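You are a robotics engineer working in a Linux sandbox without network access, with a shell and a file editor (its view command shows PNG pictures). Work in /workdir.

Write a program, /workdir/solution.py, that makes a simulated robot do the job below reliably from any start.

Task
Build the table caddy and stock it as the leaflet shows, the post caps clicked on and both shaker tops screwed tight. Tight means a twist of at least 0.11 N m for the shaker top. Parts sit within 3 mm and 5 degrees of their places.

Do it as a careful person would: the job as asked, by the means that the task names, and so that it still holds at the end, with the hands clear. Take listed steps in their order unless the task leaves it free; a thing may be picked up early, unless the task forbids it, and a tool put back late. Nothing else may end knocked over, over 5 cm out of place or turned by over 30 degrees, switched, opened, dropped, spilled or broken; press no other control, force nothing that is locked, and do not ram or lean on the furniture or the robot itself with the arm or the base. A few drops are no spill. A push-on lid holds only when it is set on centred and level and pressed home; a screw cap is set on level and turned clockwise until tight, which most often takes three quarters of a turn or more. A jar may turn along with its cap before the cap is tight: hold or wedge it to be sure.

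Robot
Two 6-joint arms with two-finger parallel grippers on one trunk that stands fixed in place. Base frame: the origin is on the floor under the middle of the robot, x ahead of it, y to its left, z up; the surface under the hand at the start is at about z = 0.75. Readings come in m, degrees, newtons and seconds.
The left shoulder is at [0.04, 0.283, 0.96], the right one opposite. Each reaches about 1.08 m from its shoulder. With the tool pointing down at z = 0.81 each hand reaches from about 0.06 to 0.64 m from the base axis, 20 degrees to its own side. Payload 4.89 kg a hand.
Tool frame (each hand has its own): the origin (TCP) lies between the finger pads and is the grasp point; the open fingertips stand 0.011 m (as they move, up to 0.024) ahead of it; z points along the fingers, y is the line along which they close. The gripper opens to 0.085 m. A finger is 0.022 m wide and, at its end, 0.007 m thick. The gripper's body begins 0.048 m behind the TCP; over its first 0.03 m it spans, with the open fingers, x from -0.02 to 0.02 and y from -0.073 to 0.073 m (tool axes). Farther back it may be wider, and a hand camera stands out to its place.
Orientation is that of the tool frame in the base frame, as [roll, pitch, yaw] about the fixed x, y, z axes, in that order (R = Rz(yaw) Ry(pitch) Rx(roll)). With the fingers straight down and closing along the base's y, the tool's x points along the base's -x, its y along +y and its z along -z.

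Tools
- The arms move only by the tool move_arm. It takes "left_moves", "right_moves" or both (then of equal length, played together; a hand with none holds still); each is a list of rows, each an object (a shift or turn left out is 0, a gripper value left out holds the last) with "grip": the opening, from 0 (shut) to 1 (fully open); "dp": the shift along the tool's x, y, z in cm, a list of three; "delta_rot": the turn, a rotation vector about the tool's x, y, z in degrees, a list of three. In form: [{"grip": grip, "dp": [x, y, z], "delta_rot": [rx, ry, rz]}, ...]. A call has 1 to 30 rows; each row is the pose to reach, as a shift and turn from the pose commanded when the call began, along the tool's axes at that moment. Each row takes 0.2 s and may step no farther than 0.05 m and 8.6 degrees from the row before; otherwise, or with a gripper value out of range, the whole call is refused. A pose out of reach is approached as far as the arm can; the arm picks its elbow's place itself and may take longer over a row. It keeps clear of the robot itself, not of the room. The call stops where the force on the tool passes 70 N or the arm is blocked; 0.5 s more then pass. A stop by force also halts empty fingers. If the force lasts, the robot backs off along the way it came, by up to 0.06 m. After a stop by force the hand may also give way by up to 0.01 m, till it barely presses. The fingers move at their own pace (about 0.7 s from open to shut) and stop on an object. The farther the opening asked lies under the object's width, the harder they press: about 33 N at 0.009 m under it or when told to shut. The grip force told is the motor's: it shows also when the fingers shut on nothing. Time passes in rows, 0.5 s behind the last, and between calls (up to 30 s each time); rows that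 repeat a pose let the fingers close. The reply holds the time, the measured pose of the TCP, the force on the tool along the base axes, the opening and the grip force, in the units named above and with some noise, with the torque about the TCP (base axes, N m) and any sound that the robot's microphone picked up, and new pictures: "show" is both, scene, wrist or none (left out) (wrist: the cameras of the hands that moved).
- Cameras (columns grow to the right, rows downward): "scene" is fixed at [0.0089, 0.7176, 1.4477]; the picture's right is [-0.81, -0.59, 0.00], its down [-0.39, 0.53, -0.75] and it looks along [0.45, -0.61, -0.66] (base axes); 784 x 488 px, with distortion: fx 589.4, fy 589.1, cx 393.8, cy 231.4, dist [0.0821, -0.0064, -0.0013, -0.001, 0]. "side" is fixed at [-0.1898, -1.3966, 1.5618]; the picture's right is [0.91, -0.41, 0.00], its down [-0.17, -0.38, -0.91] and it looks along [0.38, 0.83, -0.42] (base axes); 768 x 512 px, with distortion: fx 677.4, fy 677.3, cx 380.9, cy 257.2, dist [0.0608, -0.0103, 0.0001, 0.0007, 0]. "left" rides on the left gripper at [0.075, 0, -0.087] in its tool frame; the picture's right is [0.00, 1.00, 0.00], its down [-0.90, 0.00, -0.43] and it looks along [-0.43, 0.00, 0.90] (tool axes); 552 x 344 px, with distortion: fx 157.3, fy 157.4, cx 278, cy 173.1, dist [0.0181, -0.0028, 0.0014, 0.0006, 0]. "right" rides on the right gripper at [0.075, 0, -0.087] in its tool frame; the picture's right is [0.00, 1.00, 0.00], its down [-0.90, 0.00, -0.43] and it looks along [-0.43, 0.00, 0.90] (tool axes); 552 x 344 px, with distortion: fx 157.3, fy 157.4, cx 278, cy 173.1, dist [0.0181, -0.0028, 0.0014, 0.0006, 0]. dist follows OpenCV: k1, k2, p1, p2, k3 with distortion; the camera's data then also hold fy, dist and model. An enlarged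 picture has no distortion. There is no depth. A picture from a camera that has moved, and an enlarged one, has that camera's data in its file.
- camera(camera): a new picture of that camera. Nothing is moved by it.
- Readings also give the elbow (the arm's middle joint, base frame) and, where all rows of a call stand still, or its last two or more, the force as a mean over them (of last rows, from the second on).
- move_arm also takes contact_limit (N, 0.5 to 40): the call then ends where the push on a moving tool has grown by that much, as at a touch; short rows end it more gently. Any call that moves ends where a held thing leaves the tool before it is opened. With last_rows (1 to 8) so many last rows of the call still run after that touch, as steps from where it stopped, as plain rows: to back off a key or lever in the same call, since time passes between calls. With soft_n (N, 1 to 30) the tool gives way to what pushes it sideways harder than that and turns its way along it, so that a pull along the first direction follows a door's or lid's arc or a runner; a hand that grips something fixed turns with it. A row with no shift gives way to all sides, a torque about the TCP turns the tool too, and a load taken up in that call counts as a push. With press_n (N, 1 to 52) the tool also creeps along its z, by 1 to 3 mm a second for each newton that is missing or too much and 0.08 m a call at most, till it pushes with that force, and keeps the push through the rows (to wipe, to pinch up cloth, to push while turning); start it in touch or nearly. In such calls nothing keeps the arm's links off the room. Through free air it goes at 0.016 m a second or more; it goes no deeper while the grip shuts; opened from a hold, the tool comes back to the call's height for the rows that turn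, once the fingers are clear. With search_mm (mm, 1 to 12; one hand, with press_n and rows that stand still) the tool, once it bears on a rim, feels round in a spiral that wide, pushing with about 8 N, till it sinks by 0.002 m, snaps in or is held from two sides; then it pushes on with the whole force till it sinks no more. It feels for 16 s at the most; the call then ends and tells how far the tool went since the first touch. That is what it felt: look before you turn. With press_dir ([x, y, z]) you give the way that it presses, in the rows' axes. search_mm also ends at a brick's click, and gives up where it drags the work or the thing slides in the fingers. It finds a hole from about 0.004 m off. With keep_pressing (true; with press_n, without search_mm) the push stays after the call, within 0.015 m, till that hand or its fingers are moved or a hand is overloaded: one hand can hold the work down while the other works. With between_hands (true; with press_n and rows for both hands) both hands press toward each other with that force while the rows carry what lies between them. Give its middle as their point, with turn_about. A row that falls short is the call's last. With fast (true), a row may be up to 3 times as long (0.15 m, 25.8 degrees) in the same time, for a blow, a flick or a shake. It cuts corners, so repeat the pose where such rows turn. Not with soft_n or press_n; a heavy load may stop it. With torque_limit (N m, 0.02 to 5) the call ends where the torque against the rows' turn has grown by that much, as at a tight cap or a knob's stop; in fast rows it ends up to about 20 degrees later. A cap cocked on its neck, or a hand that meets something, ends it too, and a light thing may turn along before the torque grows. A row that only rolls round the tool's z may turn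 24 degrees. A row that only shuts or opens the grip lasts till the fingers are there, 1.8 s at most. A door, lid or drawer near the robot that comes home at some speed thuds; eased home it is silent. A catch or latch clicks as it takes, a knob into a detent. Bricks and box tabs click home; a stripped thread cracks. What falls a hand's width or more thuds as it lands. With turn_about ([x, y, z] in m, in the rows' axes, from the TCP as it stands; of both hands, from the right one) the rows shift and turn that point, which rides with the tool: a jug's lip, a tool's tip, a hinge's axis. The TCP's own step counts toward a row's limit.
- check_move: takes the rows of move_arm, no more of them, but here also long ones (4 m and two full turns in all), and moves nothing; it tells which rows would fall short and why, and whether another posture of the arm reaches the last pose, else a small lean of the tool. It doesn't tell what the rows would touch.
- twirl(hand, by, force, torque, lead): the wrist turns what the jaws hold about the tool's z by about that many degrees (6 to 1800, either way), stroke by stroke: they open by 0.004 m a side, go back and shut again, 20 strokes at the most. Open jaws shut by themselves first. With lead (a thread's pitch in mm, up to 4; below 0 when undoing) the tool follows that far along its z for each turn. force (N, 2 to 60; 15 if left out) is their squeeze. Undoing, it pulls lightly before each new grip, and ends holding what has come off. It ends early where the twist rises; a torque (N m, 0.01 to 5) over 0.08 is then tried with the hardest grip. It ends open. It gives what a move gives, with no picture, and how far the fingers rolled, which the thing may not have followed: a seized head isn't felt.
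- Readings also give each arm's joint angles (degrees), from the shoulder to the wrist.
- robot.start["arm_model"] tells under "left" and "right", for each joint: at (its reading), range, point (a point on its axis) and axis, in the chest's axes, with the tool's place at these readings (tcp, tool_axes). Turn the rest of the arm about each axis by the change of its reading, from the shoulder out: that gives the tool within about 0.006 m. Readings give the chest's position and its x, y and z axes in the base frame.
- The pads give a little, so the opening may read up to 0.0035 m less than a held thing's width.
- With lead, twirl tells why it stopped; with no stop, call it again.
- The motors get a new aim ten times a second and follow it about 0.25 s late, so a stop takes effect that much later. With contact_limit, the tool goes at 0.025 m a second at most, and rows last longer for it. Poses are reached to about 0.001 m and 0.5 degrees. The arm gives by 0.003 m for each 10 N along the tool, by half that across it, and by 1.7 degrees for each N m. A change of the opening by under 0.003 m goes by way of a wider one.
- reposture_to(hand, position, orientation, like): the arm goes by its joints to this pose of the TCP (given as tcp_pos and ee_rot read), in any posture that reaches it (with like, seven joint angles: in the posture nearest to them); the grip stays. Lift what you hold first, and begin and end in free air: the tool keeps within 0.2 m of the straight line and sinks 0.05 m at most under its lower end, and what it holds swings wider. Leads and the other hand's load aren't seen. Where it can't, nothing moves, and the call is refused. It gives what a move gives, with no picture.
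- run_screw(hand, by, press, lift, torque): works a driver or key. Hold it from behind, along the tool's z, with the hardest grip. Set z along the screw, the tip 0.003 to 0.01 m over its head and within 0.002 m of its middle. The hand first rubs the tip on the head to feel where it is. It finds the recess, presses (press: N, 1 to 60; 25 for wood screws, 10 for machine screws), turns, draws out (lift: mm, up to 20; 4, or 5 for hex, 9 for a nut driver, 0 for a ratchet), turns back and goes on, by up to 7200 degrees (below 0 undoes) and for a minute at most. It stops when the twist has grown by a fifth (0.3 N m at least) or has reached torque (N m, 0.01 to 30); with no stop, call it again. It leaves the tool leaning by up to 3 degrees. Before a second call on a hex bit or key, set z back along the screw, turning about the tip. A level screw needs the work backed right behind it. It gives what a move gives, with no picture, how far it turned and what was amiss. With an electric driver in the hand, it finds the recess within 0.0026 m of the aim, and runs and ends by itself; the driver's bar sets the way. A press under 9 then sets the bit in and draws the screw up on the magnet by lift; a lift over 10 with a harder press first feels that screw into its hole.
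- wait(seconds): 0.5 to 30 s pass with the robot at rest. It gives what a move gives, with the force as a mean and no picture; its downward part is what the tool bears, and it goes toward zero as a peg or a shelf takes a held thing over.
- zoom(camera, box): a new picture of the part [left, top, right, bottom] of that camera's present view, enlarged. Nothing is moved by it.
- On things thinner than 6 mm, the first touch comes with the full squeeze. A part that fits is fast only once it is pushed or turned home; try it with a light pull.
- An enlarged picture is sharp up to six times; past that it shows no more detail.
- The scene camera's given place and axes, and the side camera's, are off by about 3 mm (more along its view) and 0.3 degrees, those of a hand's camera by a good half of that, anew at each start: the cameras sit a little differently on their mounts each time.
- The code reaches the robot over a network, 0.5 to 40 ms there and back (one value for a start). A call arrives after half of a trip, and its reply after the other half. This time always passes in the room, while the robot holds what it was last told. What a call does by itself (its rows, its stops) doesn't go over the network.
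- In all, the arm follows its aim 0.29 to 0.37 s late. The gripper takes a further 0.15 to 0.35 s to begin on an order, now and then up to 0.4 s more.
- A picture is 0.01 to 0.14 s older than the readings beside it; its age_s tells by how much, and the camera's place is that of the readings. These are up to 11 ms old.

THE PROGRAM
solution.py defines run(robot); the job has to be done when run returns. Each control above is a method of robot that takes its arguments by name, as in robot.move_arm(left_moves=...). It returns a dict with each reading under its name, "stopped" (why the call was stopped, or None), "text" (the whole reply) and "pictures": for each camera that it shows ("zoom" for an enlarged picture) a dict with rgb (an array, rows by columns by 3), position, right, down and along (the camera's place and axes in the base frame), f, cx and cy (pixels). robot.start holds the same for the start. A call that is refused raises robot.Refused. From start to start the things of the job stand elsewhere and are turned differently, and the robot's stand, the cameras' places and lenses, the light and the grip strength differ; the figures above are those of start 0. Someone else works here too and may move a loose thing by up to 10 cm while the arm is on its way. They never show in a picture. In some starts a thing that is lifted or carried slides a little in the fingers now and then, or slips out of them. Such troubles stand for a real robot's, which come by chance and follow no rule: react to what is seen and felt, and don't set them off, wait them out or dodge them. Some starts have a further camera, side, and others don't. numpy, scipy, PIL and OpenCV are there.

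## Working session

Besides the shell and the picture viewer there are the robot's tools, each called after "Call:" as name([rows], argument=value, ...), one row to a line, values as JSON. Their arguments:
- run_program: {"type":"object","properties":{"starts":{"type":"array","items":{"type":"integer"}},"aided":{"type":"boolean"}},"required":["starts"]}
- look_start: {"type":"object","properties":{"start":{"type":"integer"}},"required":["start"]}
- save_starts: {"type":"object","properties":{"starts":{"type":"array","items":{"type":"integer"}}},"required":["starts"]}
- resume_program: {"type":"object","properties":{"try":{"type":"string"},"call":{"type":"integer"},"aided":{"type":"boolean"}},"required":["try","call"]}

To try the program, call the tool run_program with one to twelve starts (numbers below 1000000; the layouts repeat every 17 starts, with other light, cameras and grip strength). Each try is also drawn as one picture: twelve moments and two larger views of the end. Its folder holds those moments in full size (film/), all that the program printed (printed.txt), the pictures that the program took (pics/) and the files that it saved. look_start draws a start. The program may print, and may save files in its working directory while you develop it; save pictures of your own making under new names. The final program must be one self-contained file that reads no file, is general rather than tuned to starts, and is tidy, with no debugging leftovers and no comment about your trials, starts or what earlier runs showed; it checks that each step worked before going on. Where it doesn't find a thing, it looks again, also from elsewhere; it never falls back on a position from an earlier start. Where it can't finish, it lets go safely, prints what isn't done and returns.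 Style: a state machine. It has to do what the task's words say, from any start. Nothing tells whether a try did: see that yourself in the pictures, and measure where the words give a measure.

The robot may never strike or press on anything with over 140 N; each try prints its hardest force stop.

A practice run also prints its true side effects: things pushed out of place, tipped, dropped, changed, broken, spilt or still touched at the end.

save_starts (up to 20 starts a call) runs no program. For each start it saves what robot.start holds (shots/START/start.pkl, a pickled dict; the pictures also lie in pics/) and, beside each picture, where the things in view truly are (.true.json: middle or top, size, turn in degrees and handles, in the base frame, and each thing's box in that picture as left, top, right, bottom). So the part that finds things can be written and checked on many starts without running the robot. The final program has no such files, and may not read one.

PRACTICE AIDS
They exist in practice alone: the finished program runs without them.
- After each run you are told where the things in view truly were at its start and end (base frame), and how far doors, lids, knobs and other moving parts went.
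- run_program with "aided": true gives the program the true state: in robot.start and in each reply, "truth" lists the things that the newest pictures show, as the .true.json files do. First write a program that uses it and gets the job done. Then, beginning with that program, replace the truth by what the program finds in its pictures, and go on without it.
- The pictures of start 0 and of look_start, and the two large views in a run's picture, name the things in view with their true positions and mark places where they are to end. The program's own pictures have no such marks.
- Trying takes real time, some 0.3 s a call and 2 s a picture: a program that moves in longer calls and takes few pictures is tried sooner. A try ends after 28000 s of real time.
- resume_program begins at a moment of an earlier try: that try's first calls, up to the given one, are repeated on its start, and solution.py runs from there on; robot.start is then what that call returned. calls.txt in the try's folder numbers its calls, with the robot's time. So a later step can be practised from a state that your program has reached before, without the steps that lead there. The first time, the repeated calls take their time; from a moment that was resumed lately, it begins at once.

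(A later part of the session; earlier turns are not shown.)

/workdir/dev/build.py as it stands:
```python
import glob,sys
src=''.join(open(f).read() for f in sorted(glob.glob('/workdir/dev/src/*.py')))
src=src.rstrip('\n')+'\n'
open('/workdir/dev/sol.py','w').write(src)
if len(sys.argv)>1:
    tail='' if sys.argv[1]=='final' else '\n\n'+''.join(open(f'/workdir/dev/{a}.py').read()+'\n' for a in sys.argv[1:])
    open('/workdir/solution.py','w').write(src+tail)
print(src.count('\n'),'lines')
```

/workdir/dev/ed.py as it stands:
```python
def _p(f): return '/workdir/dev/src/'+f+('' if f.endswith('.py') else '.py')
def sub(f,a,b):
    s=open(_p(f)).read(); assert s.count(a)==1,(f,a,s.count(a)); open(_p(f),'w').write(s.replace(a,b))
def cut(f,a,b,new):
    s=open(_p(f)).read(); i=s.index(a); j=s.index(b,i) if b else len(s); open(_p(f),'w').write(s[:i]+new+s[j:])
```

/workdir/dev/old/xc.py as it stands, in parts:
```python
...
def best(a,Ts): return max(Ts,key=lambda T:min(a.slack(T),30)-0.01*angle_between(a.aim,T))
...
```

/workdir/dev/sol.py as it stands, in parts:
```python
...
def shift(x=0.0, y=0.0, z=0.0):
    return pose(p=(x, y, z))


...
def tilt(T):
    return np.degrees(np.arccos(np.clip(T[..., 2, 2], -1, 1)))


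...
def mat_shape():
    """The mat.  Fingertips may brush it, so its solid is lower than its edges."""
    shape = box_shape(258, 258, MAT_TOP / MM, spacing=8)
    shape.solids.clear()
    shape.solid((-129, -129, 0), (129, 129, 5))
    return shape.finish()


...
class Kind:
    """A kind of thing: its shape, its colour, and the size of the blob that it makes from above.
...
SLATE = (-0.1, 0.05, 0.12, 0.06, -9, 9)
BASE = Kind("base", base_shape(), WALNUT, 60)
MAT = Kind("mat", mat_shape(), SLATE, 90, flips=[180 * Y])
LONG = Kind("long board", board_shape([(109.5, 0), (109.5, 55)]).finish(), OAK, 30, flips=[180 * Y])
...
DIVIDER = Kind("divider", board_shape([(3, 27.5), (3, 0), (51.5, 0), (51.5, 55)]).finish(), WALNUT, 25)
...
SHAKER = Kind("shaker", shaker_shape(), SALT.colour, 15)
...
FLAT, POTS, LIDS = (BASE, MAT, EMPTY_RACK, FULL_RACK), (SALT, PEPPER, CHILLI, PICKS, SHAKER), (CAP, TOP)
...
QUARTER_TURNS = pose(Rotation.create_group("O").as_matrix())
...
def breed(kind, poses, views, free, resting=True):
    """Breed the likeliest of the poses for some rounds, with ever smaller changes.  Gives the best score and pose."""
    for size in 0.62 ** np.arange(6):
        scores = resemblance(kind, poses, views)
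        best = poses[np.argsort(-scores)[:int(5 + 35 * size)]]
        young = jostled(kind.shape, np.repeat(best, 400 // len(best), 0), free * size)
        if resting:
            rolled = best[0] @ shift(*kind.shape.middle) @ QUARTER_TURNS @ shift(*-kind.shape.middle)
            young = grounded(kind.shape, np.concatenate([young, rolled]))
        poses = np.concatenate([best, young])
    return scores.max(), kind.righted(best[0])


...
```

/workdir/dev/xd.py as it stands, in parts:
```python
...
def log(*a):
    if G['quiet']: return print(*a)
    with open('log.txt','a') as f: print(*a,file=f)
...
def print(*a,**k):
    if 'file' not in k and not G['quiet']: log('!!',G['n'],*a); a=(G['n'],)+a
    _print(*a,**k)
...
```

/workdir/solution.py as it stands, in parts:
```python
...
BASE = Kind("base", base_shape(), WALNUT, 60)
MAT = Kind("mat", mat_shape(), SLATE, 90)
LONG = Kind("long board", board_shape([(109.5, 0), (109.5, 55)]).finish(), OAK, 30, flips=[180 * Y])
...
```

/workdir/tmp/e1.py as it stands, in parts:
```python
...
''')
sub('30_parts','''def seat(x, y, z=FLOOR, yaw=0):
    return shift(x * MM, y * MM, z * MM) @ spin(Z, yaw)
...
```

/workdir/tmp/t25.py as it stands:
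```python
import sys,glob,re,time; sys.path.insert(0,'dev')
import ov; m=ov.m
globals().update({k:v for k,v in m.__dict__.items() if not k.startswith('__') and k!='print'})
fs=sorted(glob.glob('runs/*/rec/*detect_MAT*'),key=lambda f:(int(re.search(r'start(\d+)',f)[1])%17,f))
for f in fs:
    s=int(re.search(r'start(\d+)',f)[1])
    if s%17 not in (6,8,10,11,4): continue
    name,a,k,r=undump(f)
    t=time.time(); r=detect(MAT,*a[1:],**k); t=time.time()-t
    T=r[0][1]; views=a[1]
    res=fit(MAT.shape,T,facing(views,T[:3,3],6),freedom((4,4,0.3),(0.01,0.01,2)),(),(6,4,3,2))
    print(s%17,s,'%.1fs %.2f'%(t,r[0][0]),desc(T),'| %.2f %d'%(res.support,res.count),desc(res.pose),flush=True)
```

```bash
cd /workdir && cat dev/src/90_job.py
```

```text
# ---------------------------------------------------------------------- the job

class Job(Fitter):
    """The state machine.  Each state is a method that does its work and returns the next state."""

    MOST_TROUBLES, MOST_FAILURES, MOST_SEARCHES, MOST_SECONDS = 40, 9, 3, 3200

    def __init__(self, robot):
        super().__init__(robot)
        self.part = self.seat = None
        self.strays, self.capped, self.doubted = [], [], []
        self.passed = self.troubles = 0

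    def run(self):
        state = self.survey
        while state:
            try:
                state = state()
            except Trouble as trouble:
                print(f"Trouble: {trouble}.")
                self.troubles += 1
                state = None if state == self.stop else self.recover if self.hopeful() else self.stop
        self.report()

    def hopeful(self):
        return (self.troubles < self.MOST_TROUBLES and self.link.readings["clock"] < self.MOST_SECONDS
                and all(searches < self.MOST_SEARCHES for searches in self.fruitless.values()))

    def open_seats(self, step):
        filled = [part.seat for part in self.parts] + self.capped
        return [(kind, seat) for kind, seat in step if not any(seat is other for other in filled)]

    def holder(self):
        return next((arm for arm in self.arms if arm.load), None)

    def untightened(self):
        return [part for part in self.parts if part.kind is TOP and not part.loose]

    def pot_under(self, seat):
        return min((part for part in self.parts if part.kind in POTS and not part.loose), key=lambda pot: norm((pot.seat - seat)[:3, 3]))

    def target(self):
        """Where the part at hand is to go, in the base frame of the robot; None if it is only to be moved aside."""
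        if self.seat is not None and self.part.kind is TOP:
            return self.pot_under(self.seat).pose @ shift(z=TIGHT * MM)
        return None if self.seat is None else self.base.pose @ self.seat

    def raise_arms(self):
        for arm in self.arms:
            arm.follow(moved(arm.aim, max(1.12 - arm.aim[2, 3], 0) * Z))

    def survey(self):
        """Find the base, and all else that a sweep of the table shows."""
        self.raise_arms()
        self.take_stock(*self.find_base())
        return self.count

    def relocate(self):
        """The caddy has been moved: sweep about its old place till it is found, and measure it closely."""
        self.raise_arms()
        x, y, _ = self.base.middle
        for row in np.clip(x + np.array([0, -0.08, 0.08]), *SWEEPS[1:]):
            result = self.match_caddy(facing(self.sweep(row, y)[0], self.base.middle), 50)
            if result.support > 0.33:
                self.move_caddy(result.pose)
                self.base.sure = True
                self.world.note_relief()
                self.view_caddy([])
                return self.carry if self.holder() else self.choose
        raise Trouble("the caddy is not to be seen")

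    def count(self):
        """Look closely at each loose part, and look again for those that are missing."""
        while suspects := [part for part in self.loose(*KIT) if not part.sure]:
            self.study(min(suspects, key=lambda part: norm(part.middle - self.handiest(part.middle)[0].aim[:3, 3])))
        for kind, number in KIT.items():
            while len(self.loose(kind)) < number:
                self.seek(kind)
        return self.choose

    def choose(self):
        """Pick the next part and its seat, in the order of the leaflet; a step that is complete is inspected first."""
        self.part = self.seat = None
        self.world.lanes.clear()
        for top in self.untightened():
            self.part, self.seat = top, top.seat
            return self.resume
        for number, step in enumerate(STEPS):
            options = [(part, seat) for kind, seat in self.open_seats(step) for part in self.loose(kind) or [self.seek(kind)]]
            if options:
                self.part, self.seat = min(options, key=lambda option: (option[0].failures, tilt(option[0].pose) < 12))
                return self.take
            if number == self.passed:
                return self.inspect
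        return self.stop

    def hindrance(self, part, target):
        """A loose part that leans on this one, or stands where this one is to go."""
        for other in self.loose(*KIT):
            leans = other.slant > part.slant + 12 and other.gap(part, 0.003) < 0.002
            blocks = target is not None and other.gap(Part(part.kind, target), 0.003) < 0.002
            if other is not part and (leans or blocks):
                return other
        return None

    def take(self):
        """Pick up the part at hand; if something is in the way, that is moved aside first."""
        part = self.part = self.confirm(self.part)
        if part.failures > self.MOST_FAILURES:
            raise Trouble(f"the {part.kind.name} has been tried too often")
        target = self.target()
        hindrance = self.hindrance(part, target)
        if not hindrance and (plan := self.approach(part, target)):
            self.seize(plan, part)
            self.lift(plan.arm)
            return self.regrasp if part.kind in LIDS and 3 < tilt(part.pose) < 45 and target is not None else self.carry
        part.failures += 1
        if not (hindrance := hindrance or self.blocker(part, target)):
            part.snags.clear()
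            raise Trouble(f"the hand cannot get at the {part.kind.name}")
        self.world.lanes.append(part.hull)
        self.part, self.seat = hindrance, None
        return self.take

    def carry(self):
        """Bring the part over its seat; if the grasp does not allow that, put it down or hand it over."""
        arm, part, target = self.holder(), self.part, self.target()
        if target is not None and (tool := self.setting(arm, target)) is not None:
            self.hover(arm, tool)
            return self.fit
        self.refit_load(arm)
        part.failures += 1
        for way in self.ways_on(part, target) if part.failures <= self.MOST_FAILURES else []:
            found = way(arm, part.grasp)
            if isinstance(found, tuple):
                self.hand_over(arm, *found)
                return self.carry
            if found is not None:
                self.put_down(arm, found)
                return self.choose
        raise Trouble(f"the {part.kind.name} cannot be brought to its place")

    def regrasp(self):
        """Set the part down level, to measure it and take it anew; where there is no room for that, go on as it is."""
        arm, part = self.holder(), self.part
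        part.failures += 1
        tool = self.resting(part, np.eye(4), self.target())(arm, part.grasp)
        if tool is None:
            return self.carry
        self.put_down(arm, tool)
        return self.choose

    def fit(self):
        """Measure the part in the fingers, and join it to the caddy."""
        arm, part = self.holder(), self.part
        watcher = None
        if part.kind in (*BOARDS, *PACKS) or part.failures or not self.still_there(arm, self.base, self.target()[:3, 3], 0.1):
            watcher = self.watch(part, apply(self.base.pose, [(a * POST[0] * MM, b * POST[1] * MM, STUD * MM) for a, b in CORNERS]))
        if watcher:
            self.refit_base(self.caddy_views(watcher))
        if not self.refit_load(arm, watcher) and part.failures < 3:
            return self.regrasp
        if part.kind is TOP:
            pot = self.pot_under(self.seat)
            self.examine(pot, [self.peek(looker, pot.middle + 0.02 * Z, 0.045) for looker in (arm, watcher) if looker])
        target = self.target()
        tool = self.setting(arm, target, inertia=1.2)
        if tool is None:
            return self.carry
        if angle_between(tool, arm.aim) > 20 or norm((tool - arm.aim)[:2, 3]) > 0.02:
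            raise Trouble(f"the {part.kind.name} has shifted in the fingers")
        arm.follow(moved(tool, (arm.aim - tool)[2, 3] * Z))
        if part.kind in BOARDS:
            self.slide_in(arm, tool)
        elif part.kind is CAP:
            self.click_on(arm, tool)
        elif part.kind is TOP:
            self.set_on_neck(arm, tool)
        else:
            self.stand_in(arm, tool)
        part.seat, part.failures = self.seat, 0
        if part.kind is TOP:
            return self.screw
        self.release(arm).pose = target
        self.withdraw(arm)
        return self.choose

    def screw(self):
        """Screw a top tight.  From then on, the pot and its top are one part."""
        arm, pot = self.holder(), self.pot_under(self.seat)
        self.screw_home(arm, self.target(), self.base.pose @ self.seat)
        self.release(arm)
        self.withdraw(arm)
        pot.kind, pot.pose, pot.failures = SHAKER, self.base.pose @ pot.seat, 0
        self.parts.remove(self.part)
        self.capped.append(self.seat)
        return self.choose

    def resume(self):
        """Take hold again of a top that was set on its pot but is not tight yet."""
        top, pot = self.part, self.pot_under(self.seat)
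        self.view_caddy([])
        if not self.found_seated(top):
            raise Trouble("the shaker top is not on its pot")
        pot.pose = moved(self.base.pose @ pot.seat, (top.pose - self.base.pose @ top.seat)[:3, 3] * (1, 1, 0))
        if not (plan := self.plan(top, self.target())):
            raise Trouble("the hand cannot get at the shaker top")
        self.seize(plan, top)
        return self.screw

    def askew(self, part, millimetres=2, degrees=3):
        """Whether a part that has play in the caddy is off its seat by more than so much."""
        error = inv(self.base.pose @ part.seat) @ part.pose
        shifted = part.kind in (*POTS, *PACKS) and norm(error[:2, 3]) > millimetres * MM
        return shifted or (part.kind in (DIVIDER, *POTS, *PACKS) and abs(heading(error)) > degrees)

    def inspect(self):
        """Look at what the last step has fitted.  Lids were checked by sound and twist; here it is what they may have shifted."""
        kinds = [kind for kind, _ in STEPS[self.passed]]
        kinds = {CAP: [DIVIDER], TOP: [DIVIDER, *POTS], WAD: PACKS}.get(kinds[0], kinds)
        parts = [part for kind in kinds for part in self.parts if part.seat is not None and part.kind is kind]
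        whole, close = self.view_caddy([part for part in parts if part.kind not in BOARDS])
        for part in parts:
            if not (self.examine(part, whole if part.kind in BOARDS else close) or part.kind is SHAKER or self.found_seated(part)):
                raise Trouble(f"the {part.kind.name} is not on its seat")
        self.strays = [part for part in parts if self.askew(part) and part.failures < 4]
        if self.strays:
            return self.adjust
        self.passed += 1
        return self.choose

    def adjust(self):
        """Set right the parts that the inspection found askew."""
        for part in filter(self.askew, self.strays):
            part.failures += 1
            mend = self.drag if part.kind in PACKS else self.straighten if part.kind is DIVIDER else self.nudge
            if not mend(part, self.base.pose @ part.seat):
                part.failures = 4
        return self.inspect

    def recover(self):
        """Get both hands clear, and put in doubt what was believed of the part at hand."""
        for arm in self.arms:
            if arm.load and not arm.load.loose:
                self.release(arm)
            arm.grip(0 if arm.load else min(arm.width + 0.006, OPEN))
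            self.withdraw(arm)
        if self.part:
            self.part.failures += 1
            self.part.sure = bool(self.holder())
            if self.part.failures > self.MOST_FAILURES:
                return self.stop
        if not self.base.sure:
            return self.relocate if len(self.parts) > 1 else self.survey
        if self.holder():
            return self.regrasp if self.part.kind in LIDS or self.part.failures % 3 == 2 else self.carry
        if self.part not in self.parts or not self.part.loose:
            return self.choose
        eludes = self.part.failures > 2 and self.part.grasp is None and self.part.kind in KIT
        return self.doubt if eludes and self.part not in self.doubted else self.take

    def doubt(self):
        """A part that keeps eluding the hand may be something else: if one more of its kind is found, the less likely one goes."""
        self.doubted.append(self.part)
        self.parts.remove(min(self.seek(self.part.kind), self.part, key=lambda part: part.likeness))
        return self.choose

    def stop(self):
        """Put down whatever is held, and draw both hands clear."""
        for arm in self.arms:
            if arm.load:
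                tool = self.resting(arm.load, level(arm.load.kind.shape, arm.load.pose))(arm, arm.load.grasp)
                if tool is not None:
                    self.hover(arm, tool)
                arm.ease(moved(arm.aim, (TABLE - arm.load.hull[:, 2].min() - 0.003) * Z), 3)
                self.release(arm)
            self.withdraw(arm)
        for arm in self.arms:
            self.park(arm)

    def report(self):
        undone = [f"one {kind.name} is not fitted" for step in STEPS for kind, _ in self.open_seats(step)]
        undone += ["one shaker top is not tight" for _ in self.untightened()]
        undone += [f"one {part.kind.name} may be askew" for part in self.parts if part.seat is not None and self.askew(part, 3, 5)]
        print("Not done: " + "; ".join(undone) + "." if undone else "The caddy is built and stocked.")


def run(robot):
    Job(robot).run()
```

```bash
cd /workdir && python3 - <<'E'
import sys; sys.path.insert(0,'dev')
from ed import *
sub('30_parts','MAT = Kind("mat", mat_shape(), SLATE, 90, flips=[180 * Y])','MAT = Kind("mat", mat_shape(), SLATE, 90)')
sub('45_find','''            rolled = best[0] @ shift(*kind.shape.middle) @ QUARTER_TURNS @ shift(*-kind.shape.middle)
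''','''            rolled = best[0] @ shift(*kind.shape.middle) @ rolls @ shift(*-kind.shape.middle)
''')
sub('45_find','''    for size in 0.62 ** np.arange(6):
''','''    rolls = QUARTER_TURNS[tilt(QUARTER_TURNS) < 45] if kind in FLAT else QUARTER_TURNS
    for size in 0.62 ** np.arange(6):
''')
E
python3 dev/build.py && python3 tmp/t25.py | grep -v '>' ; cat dev/src/80_fitter.py; grep -h -i "examine\|nudge\|straighten\|drag" runs/054_start159/log.txt | tail -40 | cut -c1-200
```

```text
2414 lines
4 38 3.4s 0.89 (519.3 -210.0 749.9) yaw 0.0 tilt 0.0 | 0.77 430 (519.3 -210.4 750.0) yaw 0.0 tilt 0.0
4 140 3.5s 0.88 (519.5 -210.4 749.9) yaw 0.1 tilt 0.0 | 0.76 466 (519.6 -210.5 749.9) yaw 0.1 tilt 0.0
4 157 3.5s 0.88 (519.7 -210.0 749.9) yaw 0.0 tilt 0.0 | 0.76 428 (519.5 -210.0 749.9) yaw 0.0 tilt 0.0
6 57 3.5s 0.89 (469.3 -160.3 749.9) yaw 180.0 tilt 0.0 | 0.77 684 (469.4 -160.2 750.1) yaw -180.0 tilt 0.0
6 74 3.6s 0.86 (469.8 -159.9 749.9) yaw 180.0 tilt 0.0 | 0.77 684 (469.9 -160.0 750.5) yaw 180.0 tilt 0.0
6 91 3.6s 0.89 (469.9 -160.3 749.9) yaw -179.9 tilt 0.0 | 0.79 682 (469.9 -160.6 750.3) yaw -180.0 tilt 0.0
6 108 3.5s 0.86 (469.5 -160.4 749.9) yaw -179.9 tilt 0.0 | 0.75 680 (469.7 -160.6 750.4) yaw 180.0 tilt 0.0
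6 159 3.6s 0.88 (470.0 -159.9 749.9) yaw -180.0 tilt 0.0 | 0.78 684 (469.8 -160.2 750.5) yaw -180.0 tilt 0.0
8 93 3.6s 0.83 (464.4 -107.2 749.9) yaw 93.0 tilt 0.0 | 0.68 662 (464.5 -107.3 750.1) yaw 93.0 tilt 0.0
8 144 3.5s 0.85 (464.6 -107.1 749.9) yaw 93.0 tilt 0.0 | 0.68 671 (464.8 -107.3 750.4) yaw 93.0 tilt 0.0
8 161 3.5s 0.82 (464.7 -107.3 749.9) yaw 93.0 tilt 0.0 | 0.69 660 (464.7 -107.5 750.1) yaw 93.1 tilt 0.0
10 61 3.4s 0.73 (519.4 -310.1 749.9) yaw 90.0 tilt 0.0 | 0.60 570 (519.4 -310.2 750.0) yaw 90.1 tilt 0.0
10 146 3.4s 0.72 (519.2 -309.9 749.9) yaw 90.1 tilt 0.0 | 0.61 572 (519.6 -310.3 750.2) yaw 90.0 tilt 0.0
10 163 3.1s 0.71 (519.2 -309.8 749.9) yaw 90.2 tilt 0.0 | 0.59 570 (519.4 -310.1 750.2) yaw 90.1 tilt 0.0
11 79 3.1s 0.71 (519.5 -160.1 749.9) yaw 0.1 tilt 0.0 | 0.61 686 (519.4 -160.2 749.9) yaw 0.1 tilt 0.0
11 113 3.1s 0.74 (519.2 -160.5 749.9) yaw 90.0 tilt 0.0 | 0.61 680 (519.2 -160.6 749.7) yaw 90.1 tilt 0.0
11 164 3.1s 0.75 (519.3 -159.9 749.9) yaw 90.1 tilt 0.0 | 0.63 682 (519.4 -160.1 750.0) yaw 90.1 tilt 0.0


# ------------------------------------------------------------- fitting the parts

# For each board: the heights over its seat (mm) at which it enters a slot, and by how many degrees it is tipped there.
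ENTRIES = {LONG: [(55, 1.2)], END: [(55, 1.2)], HANDLE: [(27.5, 1.2)], DIVIDER: [(55, 1.2), (27.5, 0)]}
# The twist (N m) at which a top counts as tight; the middle of a pot's pocket, and the degrees that the pot can turn in it.
TIGHT_TWIST, POCKET, WEDGED = 0.2, np.array([86.8, 26.8]) * MM, 27


class Fitter(Hands):
    """The joints of the caddy: slots, click caps and threads; and setting right what sits askew."""

    def strain(self, arm):
        """The upward push on a held board and its twist in its own plane, each as a share of what counts as catching."""
        return np.array([arm.force[2] / 2.5, arm.moment @ arm.load.pose[:3, 1] / 0.11])

    def thread(self, arm, tool, level, tip):
        """Lower a board into its slots, tipped so that its ends enter in turn; where it catches, feel round in a spiral.

        Gives the tool pose that fits."""
        board, lead = tool @ arm.load.held, arm.load.kind.shape.high[0] / MM * math.radians(tip)
        tipped = turned(tool, math.copysign(math.radians(tip), -arm.load.grasp.tool[0, 3]) * board[:3, 1], board[:3, 3])
        height = deepest = level + lead + 1
        if arm.sink_to(moved(tipped, height * MM * Z)):
            calm, catches, centre, aside = self.strain(arm), 0, 0 * X, 0 * X
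            while catches < 14:
                height -= 1.1
                arm.inch(moved(tipped, aside + height * MM * Z))
                push, twist = self.strain(arm) - calm
                if max(push, abs(twist)) > 1:
                    if height < deepest - 2:
                        deepest, catches, centre = height, 0, aside
                    height, catches = height + 3, catches + 1
                    aside = centre + at(spin(Z, 137.5 * catches), 0.4 * math.sqrt(catches) * MM * X)
                elif height < level - lead - 4:
                    arm.follow(moved(tool, aside + (height - lead) * MM * Z), rest=0)
                    return moved(tool, aside)
        raise Trouble(f"the {arm.load.kind.name} does not enter its slots")

    def slide_in(self, arm, tool):
        for level, tip in ENTRIES[arm.load.kind]:
            tool = self.thread(arm, tool, level, tip)
        self.lower(arm, tool, 6)

    def stand_in(self, arm, tool):
        """Stand a pot or a pack in its pocket; where it catches on the rim, try a little to each side."""
        for x, y in ((0, 0), (3, 0), (-3, 0), (0, 2.5), (0, -2.5)):
            aside = self.base.pose[:3, :3] @ (x * MM, y * MM, 0)
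            arm.follow(moved(tool, aside + (arm.aim - tool)[2, 3] * Z), rest=0)
            if not arm.ease(moved(tool, aside + 0.02 * Z), 4):
                if arm.sink_to(moved(tool, 3 * MM * Z)):
                    return self.lower(arm, tool)
                break
            arm.follow(moved(arm.aim, 4 * MM * Z), rest=0)
        raise Trouble(f"the {arm.load.kind.name} does not enter its pocket")

    def click_on(self, arm, tool):
        """Press a cap on to its stud till it is heard to snap."""
        if arm.sink_to(moved(tool, 0.011 * Z)):
            for limit in (25, 35):
                heard = len(self.link.heard)
                arm.ease(moved(tool, -0.0004 * limit * Z), limit, step=0.002)
                if any("snap" in sound or "click" in sound for sound in self.link.heard[heard:]):
                    arm.follow(arm.tcp)
                    return
        raise Trouble("the post cap did not click on")

    def free_arcs(self, arm, top, seat):
        """Tool poses all round a top, and for each the degrees of the clockwise stroke that the hand has room for from there."""
        grasp = SETTING_GRASPS[TOP][0]
        tools = seat @ spin(Z, np.arange(0, -360, -7.5)) @ grasp.tool
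        free = arm.slack(tools) > 3
        if free.any():
            free[free] = self.sweep_gap(hand(grasp.width + 0.007), tools[free], Z, (0, 0.01, 0.04), [top]) > 2.5 * MM
        lengths = np.array([np.argmin(np.append(np.roll(free, -k), False)) for k in range(len(free))])
        return tools, 7.5 * (lengths - 1)

    def settings(self, arm, part, grasp, seat):
        """For a top, the hand also needs room to start the thread."""
        if part.kind is not TOP:
            return super().settings(arm, part, grasp, seat)
        tools, degrees = self.free_arcs(arm, part, seat)
        usable = (degrees > 40) & (tilt(grasp.tool) > 165) & (arm.slack(moved(tools, self.headroom(seat))) > 2)
        tops = tools[usable] @ inv(grasp.tool)
        return pose(rotation(swing(tops[:, :3, 2], Z)) @ tops[:, :3, :3], seat[:3, 3]) @ grasp.tool, 150 / np.minimum(degrees[usable], 120)

    def set_on_neck(self, arm, tool):
        """Rest a top on its pot's neck, and start its thread."""
        if not arm.sink_to(moved(tool, 0.014 * Z)) or not 0.001 < arm.ease(tool, 3, step=0.002) < 0.008:
            raise Trouble("the shaker top does not rest on its pot")
        start = arm.aim
        if self.stroke(arm, 40, -4 * MM * Z, 8):
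            arm.follow(start)
            raise Trouble("the shaker top sits cocked on its pot")

    def stroke(self, arm, degrees, push, step):
        """Turn a top clockwise while aiming off by a push.  Tells whether its twist rose to that of a tight one."""
        rows = moved(arm.aim, push) @ spin(Z, np.r_[0, np.arange(0, degrees, step), degrees])
        return not arm.play([*rows, arm.aim @ spin(Z, degrees)], torque_limit=TIGHT_TWIST)

    def regrip(self, arm, tool):
        """Open the fingers round a top, roll the hand to a pose, and close them again."""
        grasp = SETTING_GRASPS[TOP][0]
        roll = arm.side * (arm.posture(arm.aim)[0][5] - arm.posture(tool)[0][5])
        arm.play(list(arm.aim @ spin(Z, np.linspace(0, roll, 2 + int(abs(roll) / 20)))), grasp.width + 0.007)
        if norm((arm.aim - tool)[:3, 3]) > 0.1 * MM:
            arm.follow(tool)
        if abs(arm.grip(0) - grasp.width) > 2.5 * MM:
            raise Trouble("the fingers did not close on the shaker top")
        arm.load.grasp = grasp

    def screw_home(self, arm, seat, home):
        """Screw the held top down till it is tight; slowly where that may be soon.

        Its pot, slid to the middle of the pocket, turns along till its corners are wedged, and is turned back afterwards."""
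        x, y, z = (inv(self.base.pose) @ seat)[:3, 3]
        middle = self.base.pose @ shift(*np.sign((x, y)) * POCKET, z)
        arm.follow(moved(arm.aim, (middle - seat)[:3, 3]), step=0.002)
        tools, arcs = self.free_arcs(arm, arm.load, middle)
        start, degrees, tight, turned_by = tools[arcs.argmax()], min(arcs.max(), 120), False, 0
        if degrees < 30:
            raise Trouble("the hand has no room to turn the shaker top")
        while not tight and turned_by < 1200:
            self.regrip(arm, start)
            tight = self.stroke(arm, degrees, -5 * MM * Z, 3 if turned_by + degrees > 500 or arm.load.failures else 8)
            turned_by += degrees
        self.regrip(arm, start @ spin(Z, WEDGED))
        arm.follow(start @ spin(Z, WEDGED / 2), moved(start, (home - start)[:3, 3] * (1, 1, 0)), step=0.002)
        if not tight:
            raise Trouble("the shaker top does not get tight")

    def nudge(self, part, seat, *excursions):
        """Grip a part where it stands in the caddy, and shift it to its seat, first beyond that by any excursions.

        Tells whether the hand could get at it."""
        if plan := self.plan(part, seat):
            self.seize(plan, part)
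            home = min(seat @ turns(part.kind) @ part.grasp.tool, key=lambda T: angle_between(T, plan.tool))
            home = moved(home, (plan.arm.aim - home)[2, 3] * Z + 0.4 * MM * Z)
            for goal in [*(moved(home, excursion) for excursion in excursions), home]:
                if not plan.arm.ease(goal, 8, step=0.001):
                    plan.arm.settle(goal)
            self.release(plan.arm)
            self.withdraw(plan.arm)
        return bool(plan)

    def straighten(self, divider, seat):
        """Pots leave the fingers no room at a divider: the one that it has swung towards is slid against it, and back."""
        pots = [part for part in self.parts if part.kind in POTS and not part.loose]
        if not pots:
            return self.nudge(divider, seat)
        end = np.sign(divider.seat[0, 3])
        corner = end * X - np.sign(end * heading(inv(seat) @ divider.pose)) * Y
        pot = max(pots, key=lambda pot: pot.seat[:3, 3] @ corner)
        return self.nudge(pot, self.base.pose @ pot.seat, -3.5 * MM * end * self.base.pose[:3, 0])

    def drag(self, pack, seat):
        """Press two fingertips on a pack's top, and slide it to its seat.  Tells whether the hand could get at it."""
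        error = inv(seat) @ pack.pose
        outward = 1.5 * MM * np.sign(pack.seat[1, 3]) * Y
        start = pose(error[:3, :3], error[:3, 3] * (1, 0.5, 0) + outward)
        tools = seat @ start @ spin(Z, np.array([90, 270])) @ pinch((0, 0, pack.kind.shape.high[2] / MM), 60, 0).tool
        options = [(arm, tool) for arm in self.handiest(pack.middle) for tool in tools[np.argsort(self.effort(arm, tools))]
                   if min(arm.slack(tool), arm.slack(moved(tool, 0.12 * Z))) > 2
                   and self.sweep_gap(hand(0.06), tool[None], Z, np.arange(0, 0.1, 0.016), [pack])[0] > 0.6 * MM]
        if not options:
            return False
        arm, tool = options[0]
        self.travel(arm, self.stand_off(hand(0.06), tool, Z, 0.014), 0.06)
        if arm.ease(moved(tool, -2 * MM * Z), 3) < 7 * MM:
            arm.play([arm.aim] * 6, press_n=7)
            way = seat[:3, :3] @ (-error[:3, 3] * (1, 1, 0))
            goal = moved(turned(arm.aim, turn_between(pack.pose, seat) * Z, arm.aim[:3, 3]), way + 1.6 * MM * unit(way))
            arm.follow(goal, step=0.001, rest=2, press_n=7)
            arm.follow(moved(arm.aim, 6 * MM * Z))
        self.withdraw(arm)
        return True
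 > 242 examine LONG sup 0.84 n 490 d=(-0.4 -0.4 0.1) r=(-0.1 -0.0 0.1) (520.7 177.9 768.0) yaw -40.9 tilt 0.1 
 > 242 examine LONG sup 0.77 n 491 d=(0.4 0.3 -0.0) r=(0.2 -0.0 0.2) (450.3 95.6 767.9) yaw -40.7 tilt 0.2 
 > 242 examine LONG sup 0.84 n 490 d=(-0.4 -0.4 0.1) r=(-0.1 -0.0 0.1) (520.7 177.9 768.0) yaw -40.9 tilt 0.1 
 > 242 examine LONG sup 0.77 n 491 d=(0.4 0.3 -0.0) r=(0.2 -0.0 0.2) (450.3 95.6 767.9) yaw -40.7 tilt 0.2 
 > 311 examine END sup 0.83 n 151 d=(-0.1 0.1 0.1) r=(-0.1 0.0 -0.0) (571.5 62.1 767.9) yaw 49.1 tilt 0.1 
 > 311 examine END sup 0.72 n 265 d=(0.1 0.2 0.4) r=(0.1 -0.0 0.0) (399.4 211.7 768.2) yaw 49.1 tilt 0.1 
 > 311 examine END sup 0.83 n 151 d=(-0.1 0.1 0.1) r=(-0.1 0.0 -0.0) (571.5 62.1 767.9) yaw 49.1 tilt 0.1 
 > 311 examine END sup 0.72 n 265 d=(0.1 0.2 0.4) r=(0.1 -0.0 0.0) (399.4 211.7 768.2) yaw 49.1 tilt 0.1 
 > 354 examine HANDLE sup 0.61 n 918 d=(-0.6 0.5 -0.0) r=(0.1 0.0 -0.2) (485.6 137.9 767.8) yaw -41.1 tilt 0.1 
 > 448 examine DIVIDER sup 0.76 n 251 d=(-1.3 0.3 0.5) r=(0.0 0.0 0.6) (528.5 97.4 768.2) yaw 49.6 tilt 0.0 
 > 448 examine DIVIDER sup 0.81 n 251 d=(0.4 0.0 -0.1) r=(0.0 0.0 0.2) (441.6 175.3 767.7) yaw 49.2 tilt 0.0 
 > 448 examine DIVIDER sup 0.76 n 251 d=(-1.3 0.3 0.5) r=(0.0 0.0 0.6) (528.5 97.4 768.2) yaw 49.6 tilt 0.0 
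 > 448 examine DIVIDER sup 0.81 n 251 d=(0.4 0.0 -0.1) r=(0.0 0.0 0.2) (441.6 175.3 767.7) yaw 49.2 tilt 0.0 
 > 529 examine DIVIDER sup 0.76 n 217 d=(-1.1 0.3 0.2) r=(0.0 0.0 0.6) (528.5 97.7 768.2) yaw 49.9 tilt 0.0 
 > 529 examine DIVIDER sup 0.84 n 184 d=(0.4 0.1 -0.2) r=(-0.0 0.0 0.2) (441.0 175.1 767.7) yaw 49.4 tilt 0.1 
 > 643 examine SALT sup 0.76 n 370 d=(-0.2 0.8 0.5) r=(-0.0 0.1 -0.0) (404.8 172.9 768.6) yaw -40.7 tilt 0.1 
 > 643 examine CHILLI sup 0.53 n 278 d=(0.3 -0.1 0.5) r=(-0.0 -0.0 -0.1) (438.0 210.7 768.6) yaw -40.9 tilt 0.0 
 > 643 examine PEPPER sup 0.61 n 333 d=(-0.4 -0.2 0.3) r=(-0.1 0.0 0.3) (531.9 62.1 768.4) yaw -40.4 tilt 0.1 
 > 643 examine PICKS sup 0.53 n 298 d=(-0.2 -0.5 0.7) r=(-0.1 -0.0 0.5) (565.3 100.6 768.8) yaw -40.2 tilt 0.1 
 > 666 examine SALT sup 0.86 n 141 d=(0.1 1.0 0.8) r=(-0.0 0.0 -0.2) (405.1 172.9 768.9) yaw -40.9 tilt 0.0 
 > 724 examine PEPPER sup 0.59 n 170 d=(0.3 -0.5 0.8) r=(0.1 -0.1 0.2) (532.0 62.7 768.8) yaw -40.6 tilt 0.2 
 > 774 examine DIVIDER sup 0.78 n 179 d=(0.9 0.5 0.0) r=(-0.1 -0.0 -2.7) (530.0 100.4 768.0) yaw 46.5 tilt 0.1 
 > 774 examine DIVIDER sup 0.84 n 91 d=(0.8 0.5 -0.7) r=(0.0 -0.0 2.6) (441.3 176.8 767.3) yaw 51.8 tilt 0.0 
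 > 774 examine CHILLI sup 0.54 n 300 d=(0.7 -0.1 1.1) r=(-0.0 0.2 0.4) (438.7 211.6 769.1) yaw -40.3 tilt 0.1 
 > 774 examine PICKS sup 0.58 n 346 d=(0.1 -1.4 1.5) r=(0.1 0.1 0.6) (565.2 100.8 769.5) yaw -40.2 tilt 0.1 
 > 774 examine SHAKER sup 0.70 n 734 d=(0.8 -0.4 0.1) r=(-0.0 0.0 -2.9) (405.2 172.6 768.1) yaw -43.7 tilt 0.0 
 > 774 examine SHAKER sup 0.69 n 753 d=(-1.3 -1.4 0.1) r=(0.0 -0.0 -2.9) (530.7 62.9 768.1) yaw -43.7 tilt 0.0 
 > 808 examine CARTON sup 0.80 n 98 d=(4.4 0.5 0.0) r=(0.0 0.0 0.8) (471.4 114.2 768.1) yaw -40.0 tilt 0.0 
 > 822 examine CARTON sup 0.82 n 102 d=(2.1 -0.4 0.1) r=(0.0 -0.0 0.2) (469.5 115.3 768.3) yaw -40.4 tilt 0.0 
 > 836 examine CARTON sup 0.82 n 105 d=(0.1 0.3 0.2) r=(0.0 -0.0 0.2) (468.3 117.2 768.4) yaw -40.6 tilt 0.0 
 > 873 examine WAD sup 0.52 n 241 d=(2.5 1.8 -0.8) r=(-0.1 -0.0 -0.5) (506.3 157.7 767.4) yaw -41.3 tilt 0.1 
 > 873 examine CARTON sup 0.75 n 173 d=(-0.1 0.7 -0.4) r=(0.0 0.0 0.3) (468.0 117.3 767.8) yaw -40.5 tilt 0.0 
 > 889 examine WAD sup 0.47 n 258 d=(-0.1 -0.8 1.0) r=(-0.2 -0.1 -1.2) (503.0 157.7 769.2) yaw -42.0 tilt 0.2 
 > 889 examine CARTON sup 0.84 n 171 d=(-0.0 0.5 0.3) r=(-0.0 -0.0 0.3) (468.3 117.3 768.5) yaw -40.5 tilt 0.0 
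```

```bash
cd /workdir && python3 - <<'E'
import glob,re
for run in sorted(glob.glob('runs/05[34]_start*')):
    try: L=open(run+'/log.txt').read().splitlines()
    except: continue
    rows={}
    for l in L:
        m=re.match(r' > (\d+) examine (DIVIDER|SHAKER) sup (\S+) n (\d+) d=\((\S+) (\S+) \S+\) r=\(\S+ \S+ (\S+)\)',l)
        if m: rows.setdefault(int(m[1]),[]).append((m[2][0],m[5],m[6],m[7]))
    out=[' '.join(f'{k}{r}' + (f'({x},{y})' if k=='S' else '') for k,x,y,r in v) for c,v in rows.items() if any(k=='S' for k,*_ in v)]
    print(run[5:],' | '.join(out))
E
```

```text
053_start136 
053_start137 
053_start140 S-3.1(-0.1,-0.8) S-3.4(-1.9,-1.4) | S-0.2(0.4,-0.3) S-0.4(0.1,-0.9)
053_start141 S15.4(1.1,-3.1) S-1.5(-2.4,-1.1) | S0.2(0.9,-0.0) S0.9(-0.1,-0.3)
053_start143 S-2.5(0.5,-0.8) S-2.5(-0.4,-0.3)
053_start144 S18.1(2.1,-2.0) S5.5(-2.2,-0.7) | S-0.6(0.1,1.0) S-0.1(0.0,-0.4)
053_start145 S-3.3(0.9,-2.8) S-1.2(-0.2,0.3) | S0.6(0.3,-0.1) S-0.3(-0.4,-0.1)
053_start146 S-0.7(0.2,-0.5) S-5.6(-0.2,-1.1) | S-0.7(0.0,-0.4) S1.5(-0.4,-0.4)
053_start149 S-2.9(-0.1,0.1) S-2.1(-0.7,-0.7)
053_start150 S-2.1(-0.6,-0.0) S-1.7(-1.4,-0.9)
053_start151 S-4.0(0.4,-0.8) S-5.4(0.2,-0.1) | S-0.4(0.0,0.3) S-0.2(-0.0,-0.1)
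053_start152 S-3.9(0.4,-0.4) S-4.0(-0.5,-1.2) | S-0.4(0.7,-0.1) S-2.4(-0.3,-0.4)
054_start153 
054_start154 
054_start155 
054_start156 D-2.5 D2.5 S-3.9(-0.5,-0.5) S-3.5(-0.5,-0.2) | D-2.4 D2.5 S0.1(-0.7,0.0) S-0.6(0.6,-0.7)
054_start157 D-2.7 D1.4 S-3.0(-0.4,-0.2) S-3.5(-0.6,-0.6) | D-1.9 D1.6 S-2.9(-0.4,-0.3) S-0.1(0.1,0.1)
054_start158 
054_start159 D-2.7 D2.6 S-2.9(0.8,-0.4) S-2.9(-1.3,-1.4)
054_start160 D-2.0 D-0.2 S-2.4(-0.6,0.0) S-1.7(-1.1,-2.4) | D-1.7 D-0.2 S-3.1(-0.6,-0.0) S-3.7(0.4,-0.4) | D-1.6 D-0.2 S-0.4(-0.2,-0.6) S-0.0(0.1,-0.2)
054_start161 D-4.0 D3.6 S-2.0(1.5,-0.3) S-2.9(-0.3,-1.2) | D-0.2 D-1.6 S-2.0(1.4,-0.2) S-4.2(-0.3,-1.2) | D-0.5 D-1.8 S-2.2(1.4,-0.2) S-0.3(-1.0,0.2)
054_start162 D-2.3 D0.4 S-1.3(0.4,-1.3) S-3.7(-0.8,-0.6) | D-2.3 D0.1 S-1.5(0.6,-1.4) S-0.4(0.3,0.4)
054_start163 
054_start164 D-2.4 D2.7 S-3.1(0.5,-0.5) S-4.2(-0.4,-0.2) | D-2.9 D2.5 S-0.1(-0.0,-0.0) S-0.9(-0.2,0.3)
```

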